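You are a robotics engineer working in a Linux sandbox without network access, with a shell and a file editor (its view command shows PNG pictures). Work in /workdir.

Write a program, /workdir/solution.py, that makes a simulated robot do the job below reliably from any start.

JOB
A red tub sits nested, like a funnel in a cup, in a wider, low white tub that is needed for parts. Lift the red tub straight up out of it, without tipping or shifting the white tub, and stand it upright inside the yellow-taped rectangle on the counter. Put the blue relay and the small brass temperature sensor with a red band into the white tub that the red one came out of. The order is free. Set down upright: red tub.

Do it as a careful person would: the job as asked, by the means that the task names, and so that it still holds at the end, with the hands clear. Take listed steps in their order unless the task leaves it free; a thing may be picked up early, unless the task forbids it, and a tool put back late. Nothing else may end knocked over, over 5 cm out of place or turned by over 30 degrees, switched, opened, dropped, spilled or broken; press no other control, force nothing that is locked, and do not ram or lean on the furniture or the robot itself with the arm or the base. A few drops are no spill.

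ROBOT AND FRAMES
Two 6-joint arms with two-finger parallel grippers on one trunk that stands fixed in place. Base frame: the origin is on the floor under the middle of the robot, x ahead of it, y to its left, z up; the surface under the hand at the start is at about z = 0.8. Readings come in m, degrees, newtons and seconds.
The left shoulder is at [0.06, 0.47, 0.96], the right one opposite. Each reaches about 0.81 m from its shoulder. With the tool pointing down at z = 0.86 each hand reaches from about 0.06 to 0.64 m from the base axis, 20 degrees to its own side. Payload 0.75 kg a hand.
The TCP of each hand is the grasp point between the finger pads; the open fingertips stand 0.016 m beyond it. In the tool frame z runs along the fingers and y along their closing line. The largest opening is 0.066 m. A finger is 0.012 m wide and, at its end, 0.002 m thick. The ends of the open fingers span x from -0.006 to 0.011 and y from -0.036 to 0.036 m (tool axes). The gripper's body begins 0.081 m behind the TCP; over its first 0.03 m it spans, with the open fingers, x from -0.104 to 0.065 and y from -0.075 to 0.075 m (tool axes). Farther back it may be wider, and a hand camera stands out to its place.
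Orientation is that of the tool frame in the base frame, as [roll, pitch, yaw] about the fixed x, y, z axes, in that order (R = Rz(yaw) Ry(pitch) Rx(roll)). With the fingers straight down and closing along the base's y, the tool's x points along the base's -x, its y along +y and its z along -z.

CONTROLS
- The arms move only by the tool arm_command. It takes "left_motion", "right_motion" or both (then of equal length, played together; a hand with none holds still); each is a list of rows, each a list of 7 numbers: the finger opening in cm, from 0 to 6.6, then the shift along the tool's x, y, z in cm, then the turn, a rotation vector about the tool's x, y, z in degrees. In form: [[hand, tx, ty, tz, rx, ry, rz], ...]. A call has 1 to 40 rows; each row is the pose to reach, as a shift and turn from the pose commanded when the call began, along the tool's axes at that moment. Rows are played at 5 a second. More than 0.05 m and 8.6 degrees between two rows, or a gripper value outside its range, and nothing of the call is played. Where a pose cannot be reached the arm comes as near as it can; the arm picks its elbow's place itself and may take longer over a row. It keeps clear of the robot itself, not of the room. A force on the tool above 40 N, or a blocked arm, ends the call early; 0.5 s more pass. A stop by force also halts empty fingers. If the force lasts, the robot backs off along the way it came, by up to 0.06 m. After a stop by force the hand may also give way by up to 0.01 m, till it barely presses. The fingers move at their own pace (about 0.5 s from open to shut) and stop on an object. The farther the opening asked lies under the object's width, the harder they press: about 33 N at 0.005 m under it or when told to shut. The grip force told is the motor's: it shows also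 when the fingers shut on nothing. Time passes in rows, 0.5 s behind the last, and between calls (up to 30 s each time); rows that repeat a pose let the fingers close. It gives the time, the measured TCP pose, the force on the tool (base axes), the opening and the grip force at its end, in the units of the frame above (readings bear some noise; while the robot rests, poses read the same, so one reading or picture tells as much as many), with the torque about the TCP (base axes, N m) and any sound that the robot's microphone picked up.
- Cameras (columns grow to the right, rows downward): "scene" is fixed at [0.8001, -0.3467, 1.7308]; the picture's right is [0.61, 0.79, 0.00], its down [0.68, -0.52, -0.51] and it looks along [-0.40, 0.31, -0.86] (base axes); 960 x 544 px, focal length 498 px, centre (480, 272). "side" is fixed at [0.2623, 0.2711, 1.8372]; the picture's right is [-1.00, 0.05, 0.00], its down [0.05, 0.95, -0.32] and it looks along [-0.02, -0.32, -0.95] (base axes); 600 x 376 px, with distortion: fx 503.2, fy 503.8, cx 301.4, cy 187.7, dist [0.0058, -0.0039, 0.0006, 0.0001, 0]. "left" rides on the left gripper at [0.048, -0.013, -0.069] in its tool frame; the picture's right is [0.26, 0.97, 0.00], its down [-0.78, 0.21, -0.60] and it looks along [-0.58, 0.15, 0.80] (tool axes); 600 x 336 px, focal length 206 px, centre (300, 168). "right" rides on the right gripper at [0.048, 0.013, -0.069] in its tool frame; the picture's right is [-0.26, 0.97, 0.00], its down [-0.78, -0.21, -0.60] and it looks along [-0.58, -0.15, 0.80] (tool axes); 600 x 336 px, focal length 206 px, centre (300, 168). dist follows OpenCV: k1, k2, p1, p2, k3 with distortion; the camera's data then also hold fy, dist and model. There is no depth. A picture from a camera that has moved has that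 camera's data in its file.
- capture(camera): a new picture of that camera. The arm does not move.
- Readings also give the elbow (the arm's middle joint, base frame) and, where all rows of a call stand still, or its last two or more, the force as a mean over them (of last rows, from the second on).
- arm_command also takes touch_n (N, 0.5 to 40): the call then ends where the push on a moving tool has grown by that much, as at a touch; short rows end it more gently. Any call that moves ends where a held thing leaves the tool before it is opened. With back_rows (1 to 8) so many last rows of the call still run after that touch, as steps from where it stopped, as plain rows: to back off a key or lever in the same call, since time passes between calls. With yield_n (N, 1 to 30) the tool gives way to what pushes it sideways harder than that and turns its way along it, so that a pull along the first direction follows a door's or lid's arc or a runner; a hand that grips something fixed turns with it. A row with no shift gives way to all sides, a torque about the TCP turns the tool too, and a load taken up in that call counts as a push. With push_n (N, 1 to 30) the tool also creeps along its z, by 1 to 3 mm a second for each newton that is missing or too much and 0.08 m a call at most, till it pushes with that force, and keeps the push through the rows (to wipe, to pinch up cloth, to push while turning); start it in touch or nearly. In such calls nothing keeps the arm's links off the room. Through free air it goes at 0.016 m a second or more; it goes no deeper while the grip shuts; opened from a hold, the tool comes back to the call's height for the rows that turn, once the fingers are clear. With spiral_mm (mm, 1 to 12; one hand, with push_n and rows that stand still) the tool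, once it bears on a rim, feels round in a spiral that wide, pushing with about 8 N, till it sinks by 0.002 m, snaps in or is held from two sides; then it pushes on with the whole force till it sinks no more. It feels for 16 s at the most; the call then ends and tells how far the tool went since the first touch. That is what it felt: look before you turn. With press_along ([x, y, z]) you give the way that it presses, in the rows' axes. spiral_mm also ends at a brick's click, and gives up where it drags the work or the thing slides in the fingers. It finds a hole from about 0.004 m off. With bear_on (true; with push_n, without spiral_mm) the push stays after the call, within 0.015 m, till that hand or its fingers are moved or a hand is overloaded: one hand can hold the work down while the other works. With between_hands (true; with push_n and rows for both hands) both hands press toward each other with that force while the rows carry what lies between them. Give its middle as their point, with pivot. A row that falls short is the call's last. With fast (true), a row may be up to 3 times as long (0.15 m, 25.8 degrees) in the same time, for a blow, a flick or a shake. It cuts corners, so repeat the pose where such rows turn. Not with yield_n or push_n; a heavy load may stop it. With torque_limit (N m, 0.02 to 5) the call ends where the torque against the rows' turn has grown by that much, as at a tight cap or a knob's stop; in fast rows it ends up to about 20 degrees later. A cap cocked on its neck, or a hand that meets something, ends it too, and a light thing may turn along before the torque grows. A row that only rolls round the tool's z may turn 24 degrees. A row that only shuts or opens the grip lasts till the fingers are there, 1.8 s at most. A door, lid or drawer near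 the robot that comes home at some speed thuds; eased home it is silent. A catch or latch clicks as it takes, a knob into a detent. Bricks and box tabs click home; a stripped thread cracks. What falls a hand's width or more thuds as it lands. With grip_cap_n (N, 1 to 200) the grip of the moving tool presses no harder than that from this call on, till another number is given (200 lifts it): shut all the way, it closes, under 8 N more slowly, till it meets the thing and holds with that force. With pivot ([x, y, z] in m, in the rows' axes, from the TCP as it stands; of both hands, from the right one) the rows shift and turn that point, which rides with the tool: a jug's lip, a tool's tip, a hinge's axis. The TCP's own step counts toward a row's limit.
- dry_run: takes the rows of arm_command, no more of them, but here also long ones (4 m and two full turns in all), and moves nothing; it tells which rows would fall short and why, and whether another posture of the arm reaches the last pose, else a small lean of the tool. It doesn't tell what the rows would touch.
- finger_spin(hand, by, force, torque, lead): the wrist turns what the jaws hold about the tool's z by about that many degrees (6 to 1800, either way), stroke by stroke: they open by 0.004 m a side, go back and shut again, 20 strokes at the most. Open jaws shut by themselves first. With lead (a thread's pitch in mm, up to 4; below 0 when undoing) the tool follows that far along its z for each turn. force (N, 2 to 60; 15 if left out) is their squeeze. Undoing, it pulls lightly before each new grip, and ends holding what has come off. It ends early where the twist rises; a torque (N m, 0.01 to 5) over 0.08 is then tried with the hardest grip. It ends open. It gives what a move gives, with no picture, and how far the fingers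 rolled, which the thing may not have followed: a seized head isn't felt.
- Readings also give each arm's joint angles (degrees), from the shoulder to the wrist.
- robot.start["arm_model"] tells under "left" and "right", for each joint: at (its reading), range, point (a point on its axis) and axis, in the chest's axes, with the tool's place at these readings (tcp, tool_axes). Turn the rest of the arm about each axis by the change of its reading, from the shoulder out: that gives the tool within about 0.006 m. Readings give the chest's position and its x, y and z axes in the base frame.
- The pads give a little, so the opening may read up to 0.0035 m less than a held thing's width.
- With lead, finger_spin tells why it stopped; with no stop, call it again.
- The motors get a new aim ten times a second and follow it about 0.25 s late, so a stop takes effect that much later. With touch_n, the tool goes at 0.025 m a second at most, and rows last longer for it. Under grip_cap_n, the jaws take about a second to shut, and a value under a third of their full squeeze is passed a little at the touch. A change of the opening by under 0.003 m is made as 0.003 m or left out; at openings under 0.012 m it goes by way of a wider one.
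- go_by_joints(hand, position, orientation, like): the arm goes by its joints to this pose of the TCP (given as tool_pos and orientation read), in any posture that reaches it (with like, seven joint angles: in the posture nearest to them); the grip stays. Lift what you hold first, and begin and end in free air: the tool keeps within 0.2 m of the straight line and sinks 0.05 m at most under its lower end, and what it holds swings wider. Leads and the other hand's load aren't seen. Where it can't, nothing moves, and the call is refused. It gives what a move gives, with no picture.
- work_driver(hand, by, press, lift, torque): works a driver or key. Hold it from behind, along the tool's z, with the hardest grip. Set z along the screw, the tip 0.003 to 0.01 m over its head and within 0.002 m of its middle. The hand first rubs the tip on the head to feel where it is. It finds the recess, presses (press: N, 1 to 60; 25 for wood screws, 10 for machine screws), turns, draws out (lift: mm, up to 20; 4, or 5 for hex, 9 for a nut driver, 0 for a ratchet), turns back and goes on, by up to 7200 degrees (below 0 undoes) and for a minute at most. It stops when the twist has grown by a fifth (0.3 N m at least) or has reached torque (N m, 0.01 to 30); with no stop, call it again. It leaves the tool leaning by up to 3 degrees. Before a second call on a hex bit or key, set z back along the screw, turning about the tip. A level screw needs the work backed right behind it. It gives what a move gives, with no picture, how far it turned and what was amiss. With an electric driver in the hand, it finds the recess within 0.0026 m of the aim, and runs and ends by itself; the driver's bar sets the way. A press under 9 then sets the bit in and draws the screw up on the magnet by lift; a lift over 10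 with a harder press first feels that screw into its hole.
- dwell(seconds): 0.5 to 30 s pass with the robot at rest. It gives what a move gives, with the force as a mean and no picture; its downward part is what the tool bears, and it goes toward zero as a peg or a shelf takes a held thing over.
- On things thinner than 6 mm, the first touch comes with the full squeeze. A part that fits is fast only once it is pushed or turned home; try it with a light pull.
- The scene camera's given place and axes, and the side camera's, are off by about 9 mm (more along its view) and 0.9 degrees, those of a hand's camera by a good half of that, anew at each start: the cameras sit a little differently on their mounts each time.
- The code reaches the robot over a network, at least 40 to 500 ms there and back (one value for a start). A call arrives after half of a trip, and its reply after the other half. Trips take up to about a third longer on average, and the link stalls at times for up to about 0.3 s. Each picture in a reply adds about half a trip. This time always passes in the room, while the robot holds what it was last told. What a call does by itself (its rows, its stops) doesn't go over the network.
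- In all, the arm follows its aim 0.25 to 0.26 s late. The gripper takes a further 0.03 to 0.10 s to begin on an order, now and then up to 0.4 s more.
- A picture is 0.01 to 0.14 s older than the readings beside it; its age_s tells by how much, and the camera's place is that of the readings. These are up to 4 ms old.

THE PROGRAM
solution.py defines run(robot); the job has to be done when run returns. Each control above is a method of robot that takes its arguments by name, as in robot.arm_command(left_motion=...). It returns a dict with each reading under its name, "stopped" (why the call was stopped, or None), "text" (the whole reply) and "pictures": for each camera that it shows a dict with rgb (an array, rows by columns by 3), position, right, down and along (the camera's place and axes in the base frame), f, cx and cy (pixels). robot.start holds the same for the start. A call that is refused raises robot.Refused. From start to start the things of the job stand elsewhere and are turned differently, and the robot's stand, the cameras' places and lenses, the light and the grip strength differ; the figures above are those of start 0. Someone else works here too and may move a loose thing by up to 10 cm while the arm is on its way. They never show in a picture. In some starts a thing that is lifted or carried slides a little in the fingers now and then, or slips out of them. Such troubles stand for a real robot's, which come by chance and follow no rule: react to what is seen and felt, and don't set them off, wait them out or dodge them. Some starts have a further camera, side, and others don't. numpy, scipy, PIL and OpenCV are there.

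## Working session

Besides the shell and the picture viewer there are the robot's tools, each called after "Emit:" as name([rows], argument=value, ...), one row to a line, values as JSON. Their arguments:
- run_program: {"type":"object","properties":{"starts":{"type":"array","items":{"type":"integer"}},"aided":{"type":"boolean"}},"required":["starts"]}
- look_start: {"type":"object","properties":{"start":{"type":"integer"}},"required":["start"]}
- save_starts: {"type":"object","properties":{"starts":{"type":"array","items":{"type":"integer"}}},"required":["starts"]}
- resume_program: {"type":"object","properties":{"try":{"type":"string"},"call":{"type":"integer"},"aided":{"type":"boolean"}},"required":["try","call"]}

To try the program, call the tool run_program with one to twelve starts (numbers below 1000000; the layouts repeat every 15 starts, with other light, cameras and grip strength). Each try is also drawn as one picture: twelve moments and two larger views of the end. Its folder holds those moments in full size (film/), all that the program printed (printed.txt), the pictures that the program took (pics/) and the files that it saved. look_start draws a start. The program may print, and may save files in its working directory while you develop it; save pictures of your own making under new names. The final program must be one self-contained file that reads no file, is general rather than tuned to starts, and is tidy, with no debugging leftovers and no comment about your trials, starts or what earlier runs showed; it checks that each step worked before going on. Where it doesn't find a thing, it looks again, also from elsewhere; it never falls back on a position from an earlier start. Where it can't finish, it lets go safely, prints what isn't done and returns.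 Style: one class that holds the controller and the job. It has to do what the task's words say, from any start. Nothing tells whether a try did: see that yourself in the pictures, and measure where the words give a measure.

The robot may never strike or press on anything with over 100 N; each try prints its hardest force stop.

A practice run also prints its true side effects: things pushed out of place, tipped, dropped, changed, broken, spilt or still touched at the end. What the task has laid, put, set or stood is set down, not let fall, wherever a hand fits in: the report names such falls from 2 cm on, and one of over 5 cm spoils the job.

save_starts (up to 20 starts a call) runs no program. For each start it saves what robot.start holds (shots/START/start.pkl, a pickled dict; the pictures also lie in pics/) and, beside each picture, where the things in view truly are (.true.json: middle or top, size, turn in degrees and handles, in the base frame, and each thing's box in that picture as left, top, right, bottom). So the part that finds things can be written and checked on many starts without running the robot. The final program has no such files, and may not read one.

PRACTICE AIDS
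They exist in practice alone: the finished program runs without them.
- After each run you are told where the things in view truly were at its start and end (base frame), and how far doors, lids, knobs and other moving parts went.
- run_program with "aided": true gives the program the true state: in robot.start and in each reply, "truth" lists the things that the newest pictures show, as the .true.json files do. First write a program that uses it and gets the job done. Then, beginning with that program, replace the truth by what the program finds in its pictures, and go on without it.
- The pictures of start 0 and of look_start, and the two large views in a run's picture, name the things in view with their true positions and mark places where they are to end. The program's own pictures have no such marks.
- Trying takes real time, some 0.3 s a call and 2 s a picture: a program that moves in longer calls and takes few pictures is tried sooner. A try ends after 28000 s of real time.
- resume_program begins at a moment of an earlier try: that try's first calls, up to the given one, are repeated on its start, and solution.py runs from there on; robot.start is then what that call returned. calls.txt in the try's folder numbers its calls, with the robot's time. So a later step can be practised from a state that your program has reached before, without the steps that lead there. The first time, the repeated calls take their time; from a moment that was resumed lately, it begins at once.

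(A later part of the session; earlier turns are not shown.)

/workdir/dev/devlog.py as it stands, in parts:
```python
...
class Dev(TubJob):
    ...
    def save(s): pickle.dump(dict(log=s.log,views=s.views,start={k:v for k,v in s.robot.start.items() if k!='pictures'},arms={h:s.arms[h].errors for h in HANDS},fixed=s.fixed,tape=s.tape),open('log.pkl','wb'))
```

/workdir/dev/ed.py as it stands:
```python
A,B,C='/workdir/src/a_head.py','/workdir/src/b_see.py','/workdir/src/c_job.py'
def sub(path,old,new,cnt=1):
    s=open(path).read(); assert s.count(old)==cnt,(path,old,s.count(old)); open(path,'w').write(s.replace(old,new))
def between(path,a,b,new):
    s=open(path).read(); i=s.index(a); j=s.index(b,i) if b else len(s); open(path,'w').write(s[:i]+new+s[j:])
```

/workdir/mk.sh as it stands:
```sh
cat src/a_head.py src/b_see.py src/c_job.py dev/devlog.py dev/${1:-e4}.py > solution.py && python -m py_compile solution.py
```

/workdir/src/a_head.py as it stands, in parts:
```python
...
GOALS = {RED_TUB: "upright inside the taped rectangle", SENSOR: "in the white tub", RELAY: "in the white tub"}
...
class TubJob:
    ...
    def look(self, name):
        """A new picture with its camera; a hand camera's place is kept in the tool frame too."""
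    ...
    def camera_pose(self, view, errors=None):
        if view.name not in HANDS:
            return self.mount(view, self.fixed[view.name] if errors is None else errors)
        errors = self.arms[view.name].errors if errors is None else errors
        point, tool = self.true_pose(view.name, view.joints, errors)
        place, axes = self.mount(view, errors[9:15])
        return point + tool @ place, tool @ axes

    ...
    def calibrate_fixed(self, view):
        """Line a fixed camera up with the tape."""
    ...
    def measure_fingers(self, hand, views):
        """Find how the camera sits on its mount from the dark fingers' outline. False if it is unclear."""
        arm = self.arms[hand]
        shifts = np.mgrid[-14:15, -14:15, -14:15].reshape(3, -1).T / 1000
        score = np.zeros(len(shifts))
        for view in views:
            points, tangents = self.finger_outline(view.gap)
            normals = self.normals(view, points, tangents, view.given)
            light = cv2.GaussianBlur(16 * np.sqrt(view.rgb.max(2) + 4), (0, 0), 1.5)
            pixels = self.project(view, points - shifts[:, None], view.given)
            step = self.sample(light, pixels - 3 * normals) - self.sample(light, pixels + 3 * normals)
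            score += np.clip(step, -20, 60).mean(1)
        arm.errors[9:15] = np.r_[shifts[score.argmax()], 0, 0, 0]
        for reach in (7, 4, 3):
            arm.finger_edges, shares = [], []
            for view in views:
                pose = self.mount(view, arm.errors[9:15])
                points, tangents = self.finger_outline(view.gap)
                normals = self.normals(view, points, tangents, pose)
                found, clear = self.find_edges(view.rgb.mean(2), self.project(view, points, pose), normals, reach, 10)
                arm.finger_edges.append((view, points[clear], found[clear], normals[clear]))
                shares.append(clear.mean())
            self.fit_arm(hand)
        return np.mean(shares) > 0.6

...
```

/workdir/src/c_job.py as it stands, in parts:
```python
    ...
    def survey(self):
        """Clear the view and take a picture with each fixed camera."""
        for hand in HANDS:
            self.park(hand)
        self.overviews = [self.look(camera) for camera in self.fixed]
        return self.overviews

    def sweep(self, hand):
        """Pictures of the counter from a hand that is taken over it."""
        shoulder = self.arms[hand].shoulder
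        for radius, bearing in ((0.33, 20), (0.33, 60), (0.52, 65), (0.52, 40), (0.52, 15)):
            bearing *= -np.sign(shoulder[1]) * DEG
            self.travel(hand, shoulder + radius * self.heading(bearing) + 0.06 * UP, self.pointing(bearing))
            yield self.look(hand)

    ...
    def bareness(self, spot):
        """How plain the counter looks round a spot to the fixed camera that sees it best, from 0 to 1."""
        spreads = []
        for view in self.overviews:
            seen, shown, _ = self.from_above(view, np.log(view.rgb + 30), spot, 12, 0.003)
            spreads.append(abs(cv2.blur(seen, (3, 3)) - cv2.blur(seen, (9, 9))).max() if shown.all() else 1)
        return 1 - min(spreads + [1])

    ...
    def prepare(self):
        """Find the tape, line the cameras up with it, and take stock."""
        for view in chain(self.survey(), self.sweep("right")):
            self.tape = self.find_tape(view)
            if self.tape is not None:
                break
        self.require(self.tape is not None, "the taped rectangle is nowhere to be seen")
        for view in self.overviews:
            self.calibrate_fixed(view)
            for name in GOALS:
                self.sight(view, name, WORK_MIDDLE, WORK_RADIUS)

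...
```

View /workdir/pics/a.png

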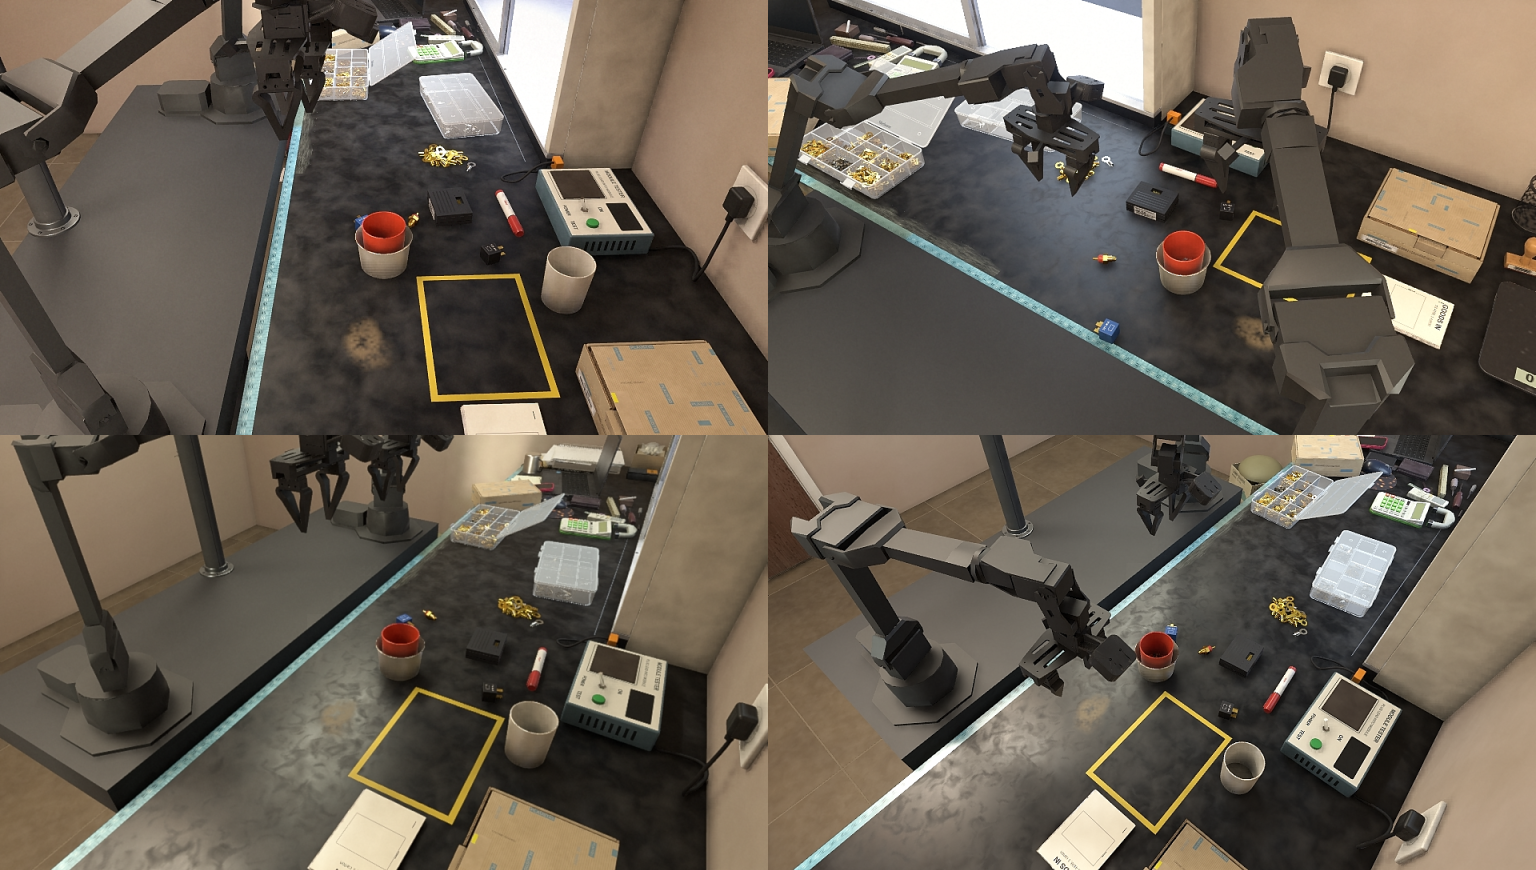

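```bash
cd /workdir && python - <<'E'
import sys; sys.path.insert(0,'dev')
from ed import *
sub(C,'''        for view in chain(self.survey(), self.sweep("right")):''','''        views = [self.look(camera) for camera in self.fixed] + self.survey()
        for view in chain(reversed(views), self.sweep("right")):''')
sub(C,'''        for view in self.overviews:
            self.calibrate_fixed(view)
            for name in GOALS:
''','''        for view in views:
            self.calibrate_fixed(view)
        for view in reversed(views):
            view.pose = self.camera_pose(view)
            for name in GOALS.keys() - self.places.keys():
''')
E
cat > dev/e8.py <<'E'
def run(robot):
    j=Dev(robot); j.fixed={}
    try: j.run()
    except Exception: print(traceback.format_exc())
    finally: j.save()
E
sed "s/j.fixed={}/j.fixed.pop('side',None)/" dev/e8.py > dev/e9.py; sh mk.sh e8
```

```text
(no output)
```

Emit:
run_program(starts=[12,18,111], aided=true)

```text
start 12: the program ran to its end; ended at 452 s after 196 calls; force stops 0; side effects: none; picture: runs/016_start12/film.png
truly, at the start (base frame, m): tub of nuts middle [0.4, -0.1, 0.846], turned -90.0 degrees; packing area top [0.545, -0.26, 0.8], turned -90.0 degrees; relay middle [0.341, 0.043, 0.813], turned -112.0 degrees; plastic tub middle [0.4, -0.1, 0.833], turned -90.0 degrees; temperature sensor middle [0.372, 0.109, 0.809], turned 64.0 degrees; control module M 52 middle [0.535, 0.05, 0.813], turned -84.0 degrees; cable lug middle [0.522, 0.229, 0.815], turned 172.0 degrees; relay middle [0.595, -0.093, 0.813], turned -70.0 degrees; cable lug middle [0.518, 0.239, 0.807], turned 96.0 degrees; cable lug middle [0.51, 0.254, 0.811], turned -95.0 degrees; cable lug middle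 [0.511, 0.26, 0.808], turned -27.0 degrees; cable lug middle [0.529, 0.236, 0.807], turned 95.0 degrees; cable lug middle [0.539, 0.229, 0.811], turned 127.0 degrees; cable lug middle [0.516, 0.252, 0.804], turned -139.0 degrees; cable lug middle [0.525, 0.283, 0.812], turned 69.0 degrees; cable lug middle [0.536, 0.267, 0.807], turned -44.0 degrees
truly, at the end (base frame, m): tub of nuts middle [0.547, -0.26, 0.843], turned -113.0 degrees; packing area top [0.545, -0.26, 0.8], turned -90.0 degrees; relay middle [0.398, -0.097, 0.817], turned -39.0 degrees; plastic tub middle [0.4, -0.1, 0.834], turned -90.0 degrees; temperature sensor middle [0.423, -0.111, 0.813], turned 146.0 degrees; organiser lid middle [0.452, 0.687, 0.884], turned to 147.0 degrees (shut 0.0, open 140.0); right catch middle [0.548, 0.392, 0.844], turned to 0.0 degrees (shut 0.0, open 110.0); goods-in pad middle [0.545, -0.47, 0.804], turned 180.0 degrees; open organiser middle [0.31, 0.688, 0.821], turned -90.0 degrees; cable lug middle [0.525, 0.283, 0.812], turned 69.0 degrees; organiser lid middle [0.612, 0.477, 0.845], turned to -0.0 degrees (shut 0.0, open 140.0); cable lug middle [0.511, 0.26, 0.808], turned -27.0 degrees; cable lug middle [0.536, 0.267, 0.807], turned -44.0 degrees; parcel scale tare button middle [0.499, -0.74, 0.819], slid to -0.0 (shut 0.0, open 0.002); spare organiser middle [0.613, 0.477, 0.821], turned -82.0 degrees; cable lug middle [0.518, 0.239, 0.807], turned 96.0 degrees
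truly, parts that move: right catch turns from 0 (shut) to 110 (open) degrees: 110 at the start, 110 to 110 on the way, 110 at the end; organiser lid turns from 0 (shut) to 140 (open) degrees: 147 at the start, 147 to 147 on the way, 147 at the end; right catch turns from 0 (shut) to 110 (open) degrees: 0 at the start, 0 to 0 on the way, 0 at the end; organiser lid turns from 0 (shut) to 140 (open) degrees: -0 at the start, -0 to -0 on the way, -0 at the end; mailer tab turns from 0 (shut) to 150 (open) degrees: 0 at the start, 0 to 0 on the way, 0 at the end; mailer tuck flap turns from -17 (shut) to 90 (open) degrees: 0.5 at the start, 0.5 to 0.5 on the way, 0.5 at the end; mailer lid turns from 0 (shut) to 125 (open) degrees: -0 at the start, -0 to -0 on the way, -0 at the end; organiser lid turns from 0 (shut) to 140 (open) degrees: 147 at the start, 147 to 147 on the way, 147 at the end
Done.

start 18: the program ran to its end; ended at 492 s after 225 calls; force stops 0; side effects: none; picture: runs/016_start18/film.png
truly, at the start (base frame, m): tub of nuts middle [0.5, -0.1, 0.846], turned -90.0 degrees; packing area top [0.645, -0.26, 0.8], turned -90.0 degrees; relay middle [0.398, 0.109, 0.813], turned -96.0 degrees; plastic tub middle [0.5, -0.1, 0.833], turned -90.0 degrees; temperature sensor middle [0.551, 0.033, 0.809], turned 136.0 degrees; control module M 52 middle [0.635, 0.05, 0.813], turned -84.0 degrees; relay middle [0.695, -0.093, 0.813], turned -70.0 degrees; cable lug middle [0.618, 0.239, 0.807], turned 96.0 degrees; cable lug middle [0.622, 0.229, 0.815], turned 172.0 degrees; cable lug middle [0.611, 0.26, 0.808], turned -27.0 degrees; cable lug middle [0.61, 0.254, 0.811], turned -95.0 degrees
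truly, at the end (base frame, m): tub of nuts middle [0.621, -0.318, 0.843], turned -111.0 degrees; packing area top [0.645, -0.26, 0.8], turned -90.0 degrees; relay middle [0.485, -0.087, 0.817], turned 119.0 degrees; plastic tub middle [0.5, -0.1, 0.834], turned -90.0 degrees; temperature sensor middle [0.509, -0.108, 0.813], turned 114.0 degrees; organiser lid middle [0.552, 0.687, 0.884], turned to 147.0 degrees (shut 0.0, open 140.0); right catch middle [0.324, 0.614, 0.83], turned to 110.0 degrees (shut 0.0, open 110.0); left catch middle [0.627, 0.541, 0.844], turned to 0.0 degrees (shut 0.0, open 110.0); open organiser middle [0.41, 0.688, 0.821], turned -90.0 degrees; right catch middle [0.648, 0.392, 0.844], turned to 0.0 degrees (shut 0.0, open 110.0); organiser lid middle [0.712, 0.477, 0.845], turned to -0.0 degrees (shut 0.0, open 140.0); spare organiser middle [0.713, 0.477, 0.821], turned -82.0 degrees; left catch middle [0.325, 0.764, 0.83], turned to 110.0 degrees (shut 0.0, open 110.0); cable lug middle [0.625, 0.283, 0.812], turned 69.0 degrees; cable lug middle [0.611, 0.26, 0.808], turned -27.0 degrees; cable lug middle [0.61, 0.254, 0.811], turned -95.0 degrees
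truly, parts that move: right catch turns from 0 (shut) to 110 (open) degrees: 110 at the start, 110 to 110 on the way, 110 at the end; organiser lid turns from 0 (shut) to 140 (open) degrees: 147 at the start, 147 to 147 on the way, 147 at the end; left catch turns from 0 (shut) to 110 (open) degrees: 110 at the start, 110 to 110 on the way, 110 at the end; left catch turns from 0 (shut) to 110 (open) degrees: 0 at the start, 0 to 0 on the way, 0 at the end; right catch turns from 0 (shut) to 110 (open) degrees: 0 at the start, 0 to 0 on the way, 0 at the end; organiser lid turns from 0 (shut) to 140 (open) degrees: 147 at the start, 147 to 147 on the way, 147 at the end; organiser lid turns from 0 (shut) to 140 (open) degrees: -0 at the start, -0 to -0 on the way, -0 at the end; mailer tab turns from 0 (shut) to 150 (open) degrees: 0 at the start, 0 to 0 on the way, 0 at the end
Setback: the blue relay slipped out of the left hand.
Done.

start 111: the program ran to its end; ended at 380 s after 154 calls; force stops 0; side effects: none; picture: runs/016_start111/film.png
truly, at the start (base frame, m): tub of nuts middle [0.4, -0.15, 0.846], turned -90.0 degrees; packing area top [0.545, -0.31, 0.8], turned -90.0 degrees; relay middle [0.223, -0.103, 0.813], turned 6.0 degrees; plastic tub middle [0.4, -0.15, 0.833], turned -90.0 degrees; temperature sensor middle [0.356, -0.004, 0.809], turned 32.0 degrees; control module M 52 middle [0.535, 0.0, 0.813], turned -84.0 degrees; cable lug middle [0.522, 0.179, 0.815], turned 172.0 degrees; cable lug middle [0.518, 0.189, 0.807], turned 96.0 degrees; cable lug middle [0.51, 0.204, 0.811], turned -95.0 degrees; cable lug middle [0.529, 0.186, 0.807], turned 95.0 degrees; cable lug middle [0.512, 0.21, 0.808], turned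 -27.0 degrees; cable lug middle [0.539, 0.179, 0.811], turned 127.0 degrees; cable lug middle [0.516, 0.202, 0.804], turned -139.0 degrees; cable lug middle [0.525, 0.233, 0.812], turned 69.0 degrees; cable lug middle [0.536, 0.217, 0.807], turned -44.0 degrees; cable lug middle [0.565, 0.192, 0.81], turned 57.0 degrees
truly, at the end (base frame, m): tub of nuts middle [0.547, -0.311, 0.843], turned -113.0 degrees; packing area top [0.545, -0.31, 0.8], turned -90.0 degrees; relay middle [0.397, -0.135, 0.817], turned -42.0 degrees; plastic tub middle [0.4, -0.15, 0.834], turned -90.0 degrees; temperature sensor middle [0.41, -0.159, 0.813], turned -50.0 degrees; right catch middle [0.225, 0.564, 0.83], turned to 110.0 degrees (shut 0.0, open 110.0); organiser lid middle [0.452, 0.637, 0.884], turned to 147.0 degrees (shut 0.0, open 140.0); open organiser middle [0.31, 0.638, 0.821], turned -90.0 degrees; left catch middle [0.527, 0.491, 0.844], turned to 0.0 degrees (shut 0.0, open 110.0); right catch middle [0.548, 0.342, 0.844], turned to 0.0 degrees (shut 0.0, open 110.0); left catch middle [0.226, 0.714, 0.83], turned to 110.0 degrees (shut 0.0, open 110.0); goods-in pad middle [0.545, -0.52, 0.804], turned 180.0 degrees; organiser lid middle [0.612, 0.427, 0.845], turned to -0.0 degrees (shut 0.0, open 140.0); spare organiser middle [0.613, 0.427, 0.821], turned -82.0 degrees; cable lug middle [0.525, 0.233, 0.812], turned 69.0 degrees; cable lug middle [0.512, 0.21, 0.808], turned -27.0 degrees
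truly, parts that move: right catch turns from 0 (shut) to 110 (open) degrees: 110 at the start, 110 to 110 on the way, 110 at the end; organiser lid turns from 0 (shut) to 140 (open) degrees: 147 at the start, 147 to 147 on the way, 147 at the end; left catch turns from 0 (shut) to 110 (open) degrees: 0 at the start, 0 to 0 on the way, 0 at the end; right catch turns from 0 (shut) to 110 (open) degrees: 0 at the start, 0 to 0 on the way, 0 at the end; left catch turns from 0 (shut) to 110 (open) degrees: 110 at the start, 110 to 110 on the way, 110 at the end; organiser lid turns from 0 (shut) to 140 (open) degrees: -0 at the start, -0 to -0 on the way, -0 at the end; mailer tuck flap turns from -17 (shut) to 90 (open) degrees: 0.5 at the start, 0.5 to 0.5 on the way, 0.5 at the end; mailer tab turns from 0 (shut) to 150 (open) degrees: 0 at the start, 0 to 0 on the way, 0 at the end
Done.
```

```bash
cd /workdir && python dev/an.py 014
```

```text
(no output)
```

```bash
cd /workdir && cat mk.sh && wc -l src/*.py && python dev/an.py 016
```

```text
cat src/a_head.py src/b_see.py src/c_job.py dev/devlog.py dev/${1:-e4}.py > solution.py && python -m py_compile solution.py
  541 src/a_head.py
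  159 src/b_see.py
  449 src/c_job.py
 1149 total
016_start12 white 1mm tilt 0 yaw 0 | red/r@33 slide 1 tilt 3 fall 0 z843 | sen/l@85 slide 0 tilt 0 fall 0 z809 | sen/r@116 slide 0 tilt 13 fall 13 z813 | rel/r@160 slide 1 tilt 1 fall 8 z817
016_start18 white 1mm tilt 0 yaw 1 | red/r@35 slide 2 tilt 3 fall 0 z843 | sen/l@93 slide 2 tilt 3 fall 1 z809 | sen/r@125 slide 3 tilt 15 fall 14 z813 | rel/l@165 SLIP@168 from [400 111 905] to [ 369   33  813 -108    0] | rel/r@189 slide 0 tilt 19 fall 14 z817
016_start111 white 1mm tilt 0 yaw 0 | red/r@36 slide 1 tilt 3 fall 0 z843 | JUMP:sen@68:90 | sen/r@78 slide 0 tilt 12 fall 16 z813 | rel/r@118 slide 0 tilt 13 fall 9 z817
```

```bash
cd /workdir && cat src/a_head.py src/b_see.py
```

```text
"""Lift the red tub out of the white one, stand it in the taped rectangle, and put the
blue relay and the temperature sensor into the white tub.

Lengths are in metres and angles in radians unless a name or a comment says otherwise.
"""
from itertools import chain, product
from types import SimpleNamespace

import cv2
import numpy as np
from scipy.ndimage import map_coordinates
from scipy.optimize import least_squares, minimize
from scipy.spatial.transform import Rotation

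HANDS = ("left", "right")
UP = np.array([0.0, 0.0, 1.0])
DEG = np.pi / 180

# The arm: waist, shoulder and elbow, then a spherical wrist.
UPPER_ARM = np.array([0.0596, 0.0, 0.3])
FOREARM = 0.3
WRIST_TO_TCP = 0.1998
JOINT_LOW = np.radians([-100, -60, 41, -110, 14, -168])
JOINT_HIGH = np.radians([100, 66, 165, 110, 120, 168])
# How far friction leaves each joint from its aim while it turns forward and backward.
LAG_FORWARD = np.radians([-0.15, -0.8, -0.5, -0.1, -0.27, -0.15])
LAG_BACKWARD = np.radians([0.2, 1.2, 0.6, 0.1, 0.27, 0.15])

# The fingers, in the tool frame, with y counted outward from half the opening.
WIDE_OPEN = 0.066
TIP = np.array([0.0023, 0.0, 0.016])
FINGER_EDGES = np.array([[[7.1, 1.7, 16.0], [14.5, 18.0, -20.7]],
                         [[-23.3, 5.8, -40.7], [-2.6, 0.0, 16.0]],
                         [[-2.6, 0.0, 16.0], [7.1, 0.0, 16.0]]]) / 1000
FINGER = np.array([[[-2.6, 0, 16], [7.1, 0, 16], [7.1, 1.7, 16], [-2.6, 1.7, 16]],
                   [[-27.4, 7, -52], [20.8, 7, -52], [20.8, 32, -52], [-27.4, 32, -52]]]) / 1000
GRIPPER = np.array([[-104, -75, -81], [65, -75, -81], [65, 75, -81], [-104, 75, -81]]) / 1000
FINGER_COLOUR = np.array([1.06, 1.0, 0.93])
CAMERA = np.array([[35, -35, -76], [68, -35, -58], [68, 35, -58], [35, 35, -76]]) / 1000

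# The things of the job.
COUNTER = 0.8
TRAVEL_HEIGHT = COUNTER + 0.16
WORK_MIDDLE, WORK_RADIUS = np.array([0.42, 0.0, COUNTER]), 0.45
TAPE_HALF = np.array([0.125, 0.09])
TAPE_WIDTH = 0.01
RED_TUB, WHITE_TUB, RELAY, SENSOR = "red tub", "white tub", "blue relay", "temperature sensor"
# Tints: red over green, green over blue, and whiteness.
RED, BRASS, BLUE, WHITE = (0.33, 0.03, 0), (0.08, 0.17, 0), (-0.09, -0.18, 0), (0, 0, 0.9)
TUBS = {RED_TUB: SimpleNamespace(tint=RED, radius=0.037, foot=0.032, height=0.085),
        WHITE_TUB: SimpleNamespace(tint=WHITE, radius=0.0487, foot=0.04, height=0.067)}
WALL, FLOOR = 0.002, 0.004
# A part lies along its y axis. Its pieces: tint, number of sides, and (y, distance of the sides) in mm.
PARTS = {SENSOR: SimpleNamespace(width=0.021, height=0.018, grip_depth=0.006, roll=14, pieces=[
             (RED, 10, [(4.5, 7.8), (13, 7.8), (16, 5)]), (BRASS, 6, [(16, 1.9), (26, 1.9)]),
             (BRASS, 6, [(-4.5, 9.5), (4.5, 9.5)]), (BRASS, 10, [(-19.5, 3), (-17.5, 4.5), (-12, 6.2), (-4.5, 6.2)])]),
         RELAY: SimpleNamespace(width=0.028, height=0.026, grip_depth=-0.002, roll=10, pieces=[
             (BLUE, 4, [(-13, 13.5), (0, 13.5), (13, 13.5)]), (BRASS, 8, [(13, 9), (23.5, 9)])])}
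GOALS = {RED_TUB: "upright inside the taped rectangle", SENSOR: "in the white tub", RELAY: "in the white tub"}

# The handling.
CARRY_HEIGHT = COUNTER + 0.125
APPROACH = 0.035
PINCH_DEPTH = 0.032
MOST_SAG = 0.018
TUB_LIFT = 0.088
RELEASE_ROOM = 0.0045
ATTEMPTS, ROUNDS = 7, 3


class TubJob:
    """The controller of both arms and the job that it does."""

    def __init__(self, robot):
        self.robot = robot
        self.reading = robot.start
        self.arms = {}
        for hand in HANDS:
            shoulder = np.add(robot.start["chest position"], robot.start["arm_model"][hand]["point"][1])
            self.arms[hand] = SimpleNamespace(
                shoulder=shoulder, opening=WIDE_OPEN, aim=None, aim_known=True, calibrated=False, load=None,
                lag_forward=LAG_FORWARD.copy(), lag_backward=LAG_BACKWARD.copy(),
                # Joint offsets (6), shift of the base (3), camera mount (6), edge blur (1).
                errors=np.zeros(16), finger_edges=[], tape_edges=[])
            self.arms[hand].aim = self.read_joints(hand)
        self.fixed = {name: np.zeros(7) for name in robot.start["pictures"] if name not in HANDS}
        self.gains = {name: np.ones(3) for name in (*self.fixed, *HANDS)}
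        self.pieces = {name: self.build_pieces(part) for name, part in PARTS.items()}
        self.tape = None
        self.places = {}
        self.overviews = []
        self.nested = True
        self.grips = 0
        self.failed_grasps = []

    # ------------------------------------------------------------------ geometry

    @staticmethod
    def turn(vector):
        """The rotation matrix of a rotation vector."""
        return cv2.Rodrigues(np.array(vector, float))[0]

    @staticmethod
    def heading(angle):
        return np.array([np.cos(angle), np.sin(angle), 0.0])

    @classmethod
    def pointing(cls, yaw, lean=(0.0, 0.0)):
        """Tool axes with the fingers down and the camera facing yaw, the tips leaning along lean."""
        return cls.turn([lean[1], -lean[0], 0]) @ cls.turn(UP * yaw) @ np.diag([-1.0, 1.0, -1.0])

    @classmethod
    def placed(cls, points, place):
        """Points of a thing in the base frame, for its place (x, y, z of its foot, yaw)."""
        return points @ cls.turn(UP * place[3]).T + place[:3]

    @staticmethod
    def ring(radius, height, count=48):
        angles = np.arange(count) * 2 * np.pi / count
        return np.c_[radius * np.cos(angles), radius * np.sin(angles), np.full(count, height)]

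    # ---------------------------------------------------------------- kinematics

    def forward(self, hand, q):
        axes = self.turn([0, 0, q[0]]) @ self.turn([0, q[1], 0])
        point = self.arms[hand].shoulder + axes @ UPPER_ARM
        axes = axes @ self.turn([0, q[2], 0])
        point = point + axes[:, 2] * FOREARM
        axes = axes @ self.turn([0, 0, q[3]]) @ self.turn([0, q[4], 0]) @ self.turn([0, 0, q[5]])
        return point + axes[:, 2] * WRIST_TO_TCP, axes

    def inverse(self, hand, point, axes):
        wrist = point - axes[:, 2] * WRIST_TO_TCP - self.arms[hand].shoulder
        upper, crank = np.linalg.norm(UPPER_ARM), np.arctan2(UPPER_ARM[0], UPPER_ARM[2])
        bend = np.arccos(np.clip((wrist @ wrist - upper**2 - FOREARM**2) / (2 * upper * FOREARM), -1, 1))
        waist = np.arctan2(wrist[1], wrist[0])
        shoulder = (np.arctan2(np.hypot(*wrist[:2]), wrist[2]) - crank
                    - np.arctan2(FOREARM * np.sin(bend), upper + FOREARM * np.cos(bend)))
        rest = (self.turn([0, 0, waist]) @ self.turn([0, shoulder + bend + crank, 0])).T @ axes
        return np.array([waist, shoulder, bend + crank, np.arctan2(rest[1, 2], rest[0, 2]),
                         np.arccos(np.clip(rest[2, 2], -1, 1)), np.arctan2(rest[2, 1], -rest[2, 0])])

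    def read_joints(self, hand):
        axes = Rotation.from_euler("xyz", self.reading[hand + "_orientation"], degrees=True).as_matrix()
        return self.inverse(hand, np.array(self.reading[hand + "_tool_pos"]), axes)

    def true_pose(self, hand, q=None, errors=None):
        """Where the tool truly is at these joint readings, by the arm's calibration."""
        q = self.read_joints(hand) if q is None else q
        errors = self.arms[hand].errors if errors is None else errors
        point, axes = self.forward(hand, q + errors[:6])
        return point + errors[6:9], axes

    def joints_for(self, hand, point, axes):
        errors = self.arms[hand].errors
        return self.inverse(hand, point - errors[6:9], axes) - errors[:6]

    def reaches(self, hand, point, axes, margin=0.0):
        q = self.joints_for(hand, point, axes)
        return bool(np.all(q >= JOINT_LOW + margin) and np.all(q <= JOINT_HIGH - margin))

    def bearing(self, hand, point):
        """The direction from a hand's shoulder to a point."""
        way = point[:2] - self.arms[hand].shoulder[:2]
        return np.arctan2(way[1], way[0])

    def within_reach(self, hand, point, axes):
        """These tool axes, leant outward by as little as it takes to reach the point."""
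        outward = np.cross(self.heading(self.bearing(hand, point)), UP)
        for lean in np.arange(0, 62, 2) * DEG:
            leant = self.turn(outward * lean) @ axes
            if self.reaches(hand, point, leant):
                return leant
        raise RuntimeError(f"the {hand} hand does not reach {np.round(point, 3)}")

    # -------------------------------------------------------------------- motion

    def call(self, control, **arguments):
        reply = getattr(self.robot, control)(**arguments)
        if "time" in reply:
            self.reading = reply
        return reply

    @staticmethod
    def require(condition, complaint):
        if not condition:
            raise RuntimeError(complaint)

    def gap(self, hand):
        return self.reading[hand + "_finger_gap"]

    def check_hold(self, hand):
        load = self.arms[hand].load
        if load and self.gap(hand) < 0.3 * load.gap:
            self.arms[hand].load = None
            point, axes = self.true_pose(hand)
            self.places[load.name] = np.r_[(point + axes @ load.foot)[:2], COUNTER, 0]
            raise RuntimeError(f"the {load.name} slipped out of the {hand} hand")

    def play(self, hand, path, learn=True):
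        """Follow a path of joint angles, aiming each joint past its goal by what friction takes."""
        arm = self.arms[hand]
        start = reached = self.read_joints(hand)
        lag, way = start - arm.aim, np.zeros(6)
        for first in range(0, len(path), 40):
            origin, axes = self.forward(hand, arm.aim)
            rows = []
            for q in path[first:first + 40]:
                moves = abs(q - reached) > 0.06 * DEG
                way = np.where(moves, np.sign(q - reached), way)
                lag = np.where(moves, np.where(way > 0, arm.lag_forward, arm.lag_backward), lag)
                reached = np.where(moves, q, reached)
                point, goal = self.forward(hand, q - lag)
                rows.append(np.r_[arm.opening * 100, (point - origin) @ axes * 100,
                                  Rotation.from_matrix(axes.T @ goal).as_rotvec(degrees=True)].tolist())
            reply = self.call("arm_command", **{hand + "_motion": rows})
            arm.aim = q - lag
            if reply["stopped"] or np.max(abs(self.read_joints(hand) - q)) > 3 * DEG:
                arm.aim, arm.aim_known = self.read_joints(hand), False
                return False
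        if learn:
            miss = np.clip(self.read_joints(hand) - q, -0.5 * DEG, 0.5 * DEG)
            arm.lag_forward += 0.6 * miss * (way > 0)
            arm.lag_backward += 0.6 * miss * (way < 0)
        return True

    def move(self, hand, point, axes, speed=0.1, straight=True, learn=True):
        """Ease the tool to a pose, in a straight line or else by its joints. False if it was stopped."""
        start, goal = self.read_joints(hand), self.joints_for(hand, point, axes)
        origin, origin_axes = self.true_pose(hand)
        swing = Rotation.from_matrix(axes @ origin_axes.T).as_rotvec()
        count = 2 + int(max(np.linalg.norm(point - origin) / (0.2 * speed), np.max(abs(goal - start)) / (3.2 * DEG),
                            np.linalg.norm(swing) / (3.2 * DEG)))
        shares = np.r_[0.5 - 0.5 * np.cos(np.pi * np.arange(1, count + 1) / count), 1]
        if straight:
            path = [self.joints_for(hand, origin + (point - origin) * share, self.turn(swing * share) @ origin_axes)
                    for share in shares]
        else:
            path = [start + (goal - start) * share for share in shares]
        return self.play(hand, path, learn)

    def go(self, hand, point, axes, speed=0.06, straight=True):
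        """Move, and make sure that the hand got there with its load."""
        arrived = self.move(hand, point, axes, speed, straight)
        self.check_hold(hand)
        self.require(arrived, f"the {hand} arm was stopped on its way")

    def settle(self, hand, point, axes, speed=0.04):
        """Go to a pose and take up what friction has left of the way."""
        for _ in range(4):
            self.go(hand, point, axes, speed)
            if np.linalg.norm(self.true_pose(hand)[0] - point) < 0.0015:
                break

    def rise(self, hand, height, speed=0.06):
        point, axes = self.true_pose(hand)
        if point[2] < height - 0.008:
            point[2] = height
            self.go(hand, point, self.within_reach(hand, point, axes), speed)

    def travel(self, hand, point, axes, height=TRAVEL_HEIGHT):
        """Go up to a height, across, and down to a pose."""
        arm = self.arms[hand]
        self.rise(hand, height)
        if not arm.aim_known:
            arm.aim = self.read_joints(hand)
            reply = self.call("go_by_joints", hand=hand, position=self.reading[hand + "_tool_pos"],
                              orientation=self.reading[hand + "_orientation"])
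            arm.aim_known = not reply["stopped"]
        above = np.r_[point[:2], max(point[2], height)]
        self.go(hand, above, self.within_reach(hand, above, axes), 0.08 if arm.load else 0.13, straight=False)
        if point[2] < height:
            self.go(hand, point, axes)

    def set_fingers(self, hand, opening):
        self.arms[hand].opening = opening
        self.call("arm_command", **{hand + "_motion": [[opening * 100, 0, 0, 0, 0, 0, 0]] * 4})

    def park(self, hand):
        point = self.arms[hand].shoulder + [0.26, 0.0, 0.1]
        if np.linalg.norm(self.true_pose(hand)[0] - point) > 0.04:
            self.travel(hand, point, self.pointing(0.0))

    def use(self, hand):
        """Make room for one hand and have it ready."""
        self.park(HANDS[1 - HANDS.index(hand)])
        if not self.arms[hand].calibrated:
            self.calibrate(hand)

    # ------------------------------------------------------------------- cameras

    def look(self, name):
        """A new picture with its camera; a hand camera's place is kept in the tool frame too."""
        picture = self.call("capture", camera=name)["pictures"][name]
        axes = Rotation.from_matrix(np.array([picture[key] for key in ("right", "down", "along")]).T).as_matrix()
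        rgb = np.asarray(picture["rgb"], np.float32)
        rgb = rgb * np.float32(self.gains[name]) ** (1 - 0.6 * rgb.mean(2, keepdims=True) / 255)
        view = SimpleNamespace(name=name, rgb=rgb, focal=np.array([picture["f"], picture.get("fy", picture["f"])]),
                               centre=np.array([picture["cx"], picture["cy"]]) - 0.5,
                               given=(np.array(picture["position"], float), axes))
        if name in HANDS:
            view.joints, view.gap, view.load = self.read_joints(name), self.gap(name), self.arms[name].load
            point, tool = self.forward(name, view.joints)
            view.given = ((view.given[0] - point) @ tool, tool.T @ axes)
        view.pose = self.camera_pose(view)
        return view
< truncated lines 307-441 >
..., normals = edges
        miss = ((self.project(view, points, pose) - pixels) * normals).sum(1) + 100 * blur
        return miss / (1 + 4 * miss**2) ** 0.25

    def calibrate_fixed(self, view):
        """Line a fixed camera up with the tape."""
        edges = self.measure_tape(view)
        if edges is not None:
            spread = np.r_[[0.008] * 3, [0.7 * DEG] * 3, 0.01]
            self.fixed[view.name] = least_squares(
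                lambda errors: np.r_[self.edge_misfit(edges, self.camera_pose(view, errors), errors[6]),
                                     0.5 * errors / spread], np.zeros(7), x_scale=0.01).x
            view.pose = self.camera_pose(view)

    @staticmethod
    def finger_outline(gap):
        """Points and tangents along the edges by which the hand camera sees the fingers."""
        points, tangents = [], []
        for side in (-1, 1):
            for (first, second), shares in zip(FINGER_EDGES, (np.linspace(0.03, 0.8, 14), np.linspace(0, 0.97, 24),
                                                              np.linspace(0.2, 0.75, 4))):
                points.append((first + (second - first) * shares[:, None] + [0, gap / 2, 0]) * [1, side, 1])
                tangents.append(np.tile(side * (second - first) * [1, side, 1], (len(shares), 1)))
        return np.vstack(points), np.vstack(tangents)

    def measure_fingers(self, hand, views):
        """Find how the camera sits on its mount from the dark fingers' outline. False if it is unclear."""
        arm = self.arms[hand]
        shifts = np.mgrid[-14:15, -14:15, -14:15].reshape(3, -1).T / 1000
        score = np.zeros(len(shifts))
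        for view in views:
            points, tangents = self.finger_outline(view.gap)
            normals = self.normals(view, points, tangents, view.given)
            light = cv2.GaussianBlur(16 * np.sqrt(view.rgb.max(2) + 4), (0, 0), 1.5)
            pixels = self.project(view, points - shifts[:, None], view.given)
            step = self.sample(light, pixels - 3 * normals) - self.sample(light, pixels + 3 * normals)
            score += np.clip(step, -20, 60).mean(1)
        arm.errors[9:15] = np.r_[shifts[score.argmax()], 0, 0, 0]
        for reach in (7, 4, 3):
            arm.finger_edges, shares = [], []
            for view in views:
                pose = self.mount(view, arm.errors[9:15])
                points, tangents = self.finger_outline(view.gap)
                normals = self.normals(view, points, tangents, pose)
                found, clear = self.find_edges(view.rgb.mean(2), self.project(view, points, pose), normals, reach, 10)
                arm.finger_edges.append((view, points[clear], found[clear], normals[clear]))
                shares.append(clear.mean())
            self.fit_arm(hand)
        return np.mean(shares) > 0.6

    def balance_colours(self, view):
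        """Take the colour cast out of a hand camera's pictures, by the grey of its fingers."""
        pose = self.mount(view, self.arms[view.name].errors[9:15])
        fingers = np.zeros(view.rgb.shape[:2], np.uint8)
        for outline in np.split(self.finger_outline(view.gap)[0], 2):
            cv2.fillConvexPoly(fingers, cv2.convexHull(np.int32(self.project(view, outline, pose))), 1)
        colour = view.rgb[cv2.erode(fingers, np.ones((9, 9), np.uint8)) > 0].mean(0) + 1
        self.gains[view.name] *= np.clip(FINGER_COLOUR * colour[1] / colour, 0.6, 1.6)

    def fit_arm(self, hand):
        """Fit the arm's errors to all edges of the fingers and the tape that its camera has measured."""
        arm = self.arms[hand]
        spread = np.r_[np.radians([1.5, 0.5, 0.5, 3, 3, 3]), 0.015, 0.015, 0.004, [0.005] * 3, [0.4 * DEG] * 3, 0.01]

        def misfit(errors):
            fingers = [self.edge_misfit(edges, self.mount(edges[0], errors[9:15]), 0) for edges in arm.finger_edges]
            tape = [self.edge_misfit(edges, self.camera_pose(edges[0], errors), errors[15]) for edges in arm.tape_edges]
            return np.concatenate(fingers + tape + [0.5 * errors / spread])

        arm.errors = least_squares(misfit, arm.errors, x_scale=0.01, max_nfev=40).x

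    def calibrate(self, hand):
        """Find the true pose of a hand and its camera from its own fingers and from the tape."""
        arm = self.arms[hand]
        inward = -np.sign(arm.shoulder[1])
        for bearing in (20 * DEG * inward, -10 * DEG * inward, 40 * DEG * inward):
            outward = self.heading(bearing)
            arm.opening = 0.03
            self.move(hand, arm.shoulder + 0.45 * outward + 0.17 * UP, self.pointing(bearing, 60 * DEG * outward),
                      0.13, straight=False)
            narrow = self.look(hand)
            self.set_fingers(hand, WIDE_OPEN)
            if self.measure_fingers(hand, [narrow, self.look(hand)]):
                break
        else:
            raise RuntimeError(f"the {hand} camera does not show its fingers")
        self.balance_colours(narrow)
        bearing = self.bearing(hand, self.tape)
        distance = np.linalg.norm(self.tape[:2] - arm.shoulder[:2])
        for swing, yaw, height in ((0, 0, 0.28), (15, -40, 0.2), (-15, 40, 0.22), (25, -75, 0.17)):
            swing, yaw = np.radians([swing, yaw]) * inward * (1 if distance < 0.7 else 0.4)
            outward = self.heading(bearing + swing)
            point = np.r_[arm.shoulder[:2], COUNTER + height] + min(distance - 0.1, 0.55) * outward
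            self.move(hand, point, self.within_reach(hand, point, self.pointing(bearing + yaw)), 0.13, straight=False)
            edges = self.measure_tape(self.look(hand))
            if edges is not None:
                arm.tape_edges.append(edges)
                self.fit_arm(hand)
        if len(arm.tape_edges) < 2:
            raise RuntimeError(f"the {hand} camera does not find the taped rectangle")
        arm.calibrated = True

    # ---------------------------------------------------------------- perception

    @classmethod
    def build_pieces(cls, part):
        """A part's convex pieces, as (tint, corners) about the middle of its foot."""
        pieces = []
        for tint, sides, profile in part.pieces:
            section = cls.ring(1 / np.cos(np.pi / sides), 0, sides) @ cls.turn(UP * np.pi / sides)
            corners = np.vstack([section[:, [0, 2, 1]] * size + [0, along, 0] for along, size in profile])
            pieces.append((tint, corners / 1000 + UP * part.height / 2))
        return pieces

    @staticmethod
    def tints(view):
        red, green, blue = np.moveaxis(view.rgb, 2, 0)
        total = red + green + blue + 60
        return np.dstack([(red - green) / total, (green - blue) / total, view.rgb.min(2) / 255])

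    @staticmethod
    def amount(tints, tint):
        """How much of one tint there is in each of these, from 0 to 1."""
        tint = np.float32(tint)
        along = tints @ tint
        across = tints[..., 0] * tint[1] - tints[..., 1] * tint[0]
        return np.clip((along - 1.3 * abs(across)) / (tint @ tint), 0, 1)

    def from_above(self, view, image, middle, count, step):
        """An image laid out on a level grid round a point, where the view shows it, and the grid."""
        offsets = np.arange(-count, count + 1) * step
        grid = middle + np.dstack([*np.meshgrid(offsets, offsets), np.zeros((len(offsets),) * 2)])
        pixels = np.float32(np.clip(self.project(view, grid), -9, 9999))
        shown = cv2.remap(self.unhidden(view), pixels, None, cv2.INTER_LINEAR) > 0.99
        return cv2.remap(image, pixels, None, cv2.INTER_LINEAR), shown, grid

    def match(self, view, tints, name, guess):
        """Fit a part's drawn look to the picture, from a guess of the ground below its first piece.

        Returns the likeness (up to 1) and the part's place.
        """
        pieces = self.pieces[name]
        pivot = pieces[0][1].mean(0)
        level, step = guess[2] + pivot[2], 0.001
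        seen, shown, grid = self.from_above(view, tints, np.r_[guess[:2], level], 46, step)
        amounts = {tint: self.amount(seen, tint) for tint, _ in pieces[:2 if name == SENSOR else 1]}
        blur = max(0.7, 0.9 * np.linalg.norm(view.pose[0] - guess) / view.focal[0] / step)
        band = cv2.getStructuringElement(cv2.MORPH_ELLIPSE, (13, 13))

        def place(change):
            yaw = change[2] * 7.5 * DEG
            return np.r_[guess[:2] + change[:2] * step - (self.turn(UP * yaw) @ pivot)[:2], guess[2], yaw]

        def unlike(change):
            drawn, trial = np.full(seen.shape, 100, np.uint8), place(change)
            shapes = [(tint, self.placed(corners, trial)) for tint, corners in pieces]
            for tint, corners in sorted(shapes, key=lambda shape: -np.linalg.norm(shape[1].mean(0) - view.pose[0])):
                flat = (self.on_level(view, self.project(view, corners), level) - grid[0, 0])[:, :2] / step
                cv2.fillConvexPoly(drawn, cv2.convexHull(np.int32(np.clip(flat, -999, 999) * 16)),
                                   [100 + 250 * value for value in tint], cv2.LINE_AA, 4)
            inside = np.any(drawn != 100, axis=2)
            share = np.sum(inside & shown) / max(inside.sum(), 1)
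            if share < 0.3:
                return 0.0
            near = (cv2.dilate(np.uint8(inside), band) > 0) & shown
            model = (cv2.GaussianBlur(np.float32(drawn), (0, 0), blur)[near] - 100) / 250
            trust = min(1, 0.6 + share / 2)
            for tint, amount in amounts.items():
                expected = self.amount(model, tint)
                trust *= min(1, expected @ amount[near] / (0.33 * expected @ expected + 1e-9))
            model, actual = (model - model.mean(0))[:, :2], (seen[near] - seen[near].mean(0))[:, :2]
            return -trust * np.sum(model * actual) / np.sqrt(np.sum(model**2) * np.sum(actual**2) + 1e-9)

        def refine(start):
            return minimize(unlike, start, method="Nelder-Mead", options=dict(
                initial_simplex=start + 4 * np.eye(4, 3) - 1, xatol=0.15, fatol=0.002, maxfev=100)).x

        best = np.zeros(3)
        for _ in range(2):
            best = refine(min((best + [0, 0, yaw] for yaw in range(0, 48, 3)), key=unlike))
        if name == RELAY:
            best = min([refine(best + [0, 0, yaw]) for yaw in (0, 12, 24, 36)], key=unlike)
        return -unlike(best), place(best)

    def find_part(self, view, name, middle, radius):
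        """A part's place by the best fit at the most striking patches of its tint round a point, or None."""
        tint, corners = self.pieces[name][0]
        size, step, rise = np.ptp(corners[:, 0]), 0.003, UP * corners[:, 2].mean()
        tints = self.tints(view)
        seen, shown, grid = self.from_above(view, self.amount(tints, tint), middle + rise,
                                            int(radius / step) + 20, step)

        def mean(width):
            return (cv2.GaussianBlur(seen * shown, (0, 0), width / step)
                    / (cv2.GaussianBlur(np.float32(shown), (0, 0), width / step) + 0.05))

        contrast = (mean(0.25 * size) - mean(0.8 * size)) * shown
        peaks = (contrast == cv2.dilate(contrast, np.ones((int(1.5 * size / step) | 1,) * 2))) & (contrast > 0.08)
        peaks &= np.linalg.norm(grid[..., :2] - middle[:2], axis=2) < radius
        best = grid[peaks][np.argsort(-contrast[peaks])[:10]]
        likeness, place = max((self.match(view, tints, name, point - rise) for point in best),
                              key=lambda fit: fit[0], default=(0, None))
        return place if likeness > 0.55 or likeness > 0.4 and not self.nested and self.in_white_tub(place) else None

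    def find_tub(self, view, name, middle, radius):
        """A tub's place by the circle round a point along which its tint falls off most evenly, or None."""
        tub, step = TUBS[name], 0.002
        seen, shown, grid = self.from_above(view, self.amount(self.tints(view), tub.tint), middle + UP * tub.height,
                                            int(radius / step) + 30, step)
        seen = np.where(shown, seen, np.nan)
        falls = []
        for outward in self.ring(1, 0, 32):
            inner, outer = (np.roll(seen, -np.int32(np.round(outward[:2] * distance / step)), (1, 0))
                            for distance in (tub.radius - 0.003, tub.radius + 0.004))
            outline = (view.pose[0] - grid) @ outward < tub.radius + 0.01
            falls.append(np.where(outline, np.clip(inner - outer, -0.1, 0.4), np.nan))
        score = np.nansum(falls, axis=0) / (np.isfinite(falls).sum(0) + 5)
        score *= np.linalg.norm(grid[..., :2] - middle[:2], axis=2) < radius
        place = np.r_[grid.reshape(-1, 3)[cv2.blur(score, (3, 3)).argmax()] - UP * tub.height, 0]
        self.best = score.max()
        if score.max() < 0.21:
            return None
        return self.fit_rim(view, name, place) if view.name in HANDS else place

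    def rim_in_outline(self, view, tub, middle):
        """The outward directions in which a tub's rim, and not its wall, bounds it in a view."""
        outward = self.ring(1, 0, 90)
        return outward[outward @ (view.pose[0] - middle) < tub.radius + 0.01]

    def fit_rim(self, view, name, place):
        """A tub's place refined by the edge of its rim, or None if no such rim shows there."""
        tub = TUBS[name]
        image = view.rgb.min(2) if name == WHITE_TUB else view.rgb[..., 0] - view.rgb[..., 1]
        outward = self.rim_in_outline(view, tub, place[:3])
        rim = place[:3] + UP * tub.height + tub.radius * outward
        change = np.zeros(3)
        for reach in (9, 5, 3):
            points = rim + [*change[:2], 0]
            normals = self.normals(view, points, np.cross(UP, outward))
            pixels, clear = self.find_edges(image, self.project(view, points), normals, reach, 20)
            clear &= self.sample(self.unhidden(view), pixels) > 0.99

            def misfit(change):
                edges = (view, rim[clear] + [*change[:2], 0], pixels[clear], normals[clear])
                return np.r_[self.edge_misfit(edges, view.pose, change[2]), change / [0.02, 0.02, 0.007]]

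            fit = least_squares(misfit, change, x_scale=0.01)
            change = fit.x
        return place + [*change[:2], 0, 0] if np.sum(abs(fit.fun[:-3]) < 0.7) >= 24 else None

    def measure_sag(self, hand):
        """How far the red tub has slid down in the fingers, by its rim in the hand's picture."""
        view, tub = self.look(hand), TUBS[RED_TUB]
        point, axes = self.true_pose(hand)
        middle, sags = point + axes @ view.load.foot + UP * tub.height, np.arange(0, 0.05, 0.001)
        outward = self.rim_in_outline(view, tub, middle)
        red = self.amount(self.tints(view), tub.tint)
        inner, outer = (self.sample(red, self.project(view, middle + radius * outward - UP * sags[:, None, None]))
                        for radius in (tub.radius - 0.003, tub.radius + 0.002))
        return sags[np.clip(inner - 2 * outer, 0, 0.5).sum(1).argmax()]
```

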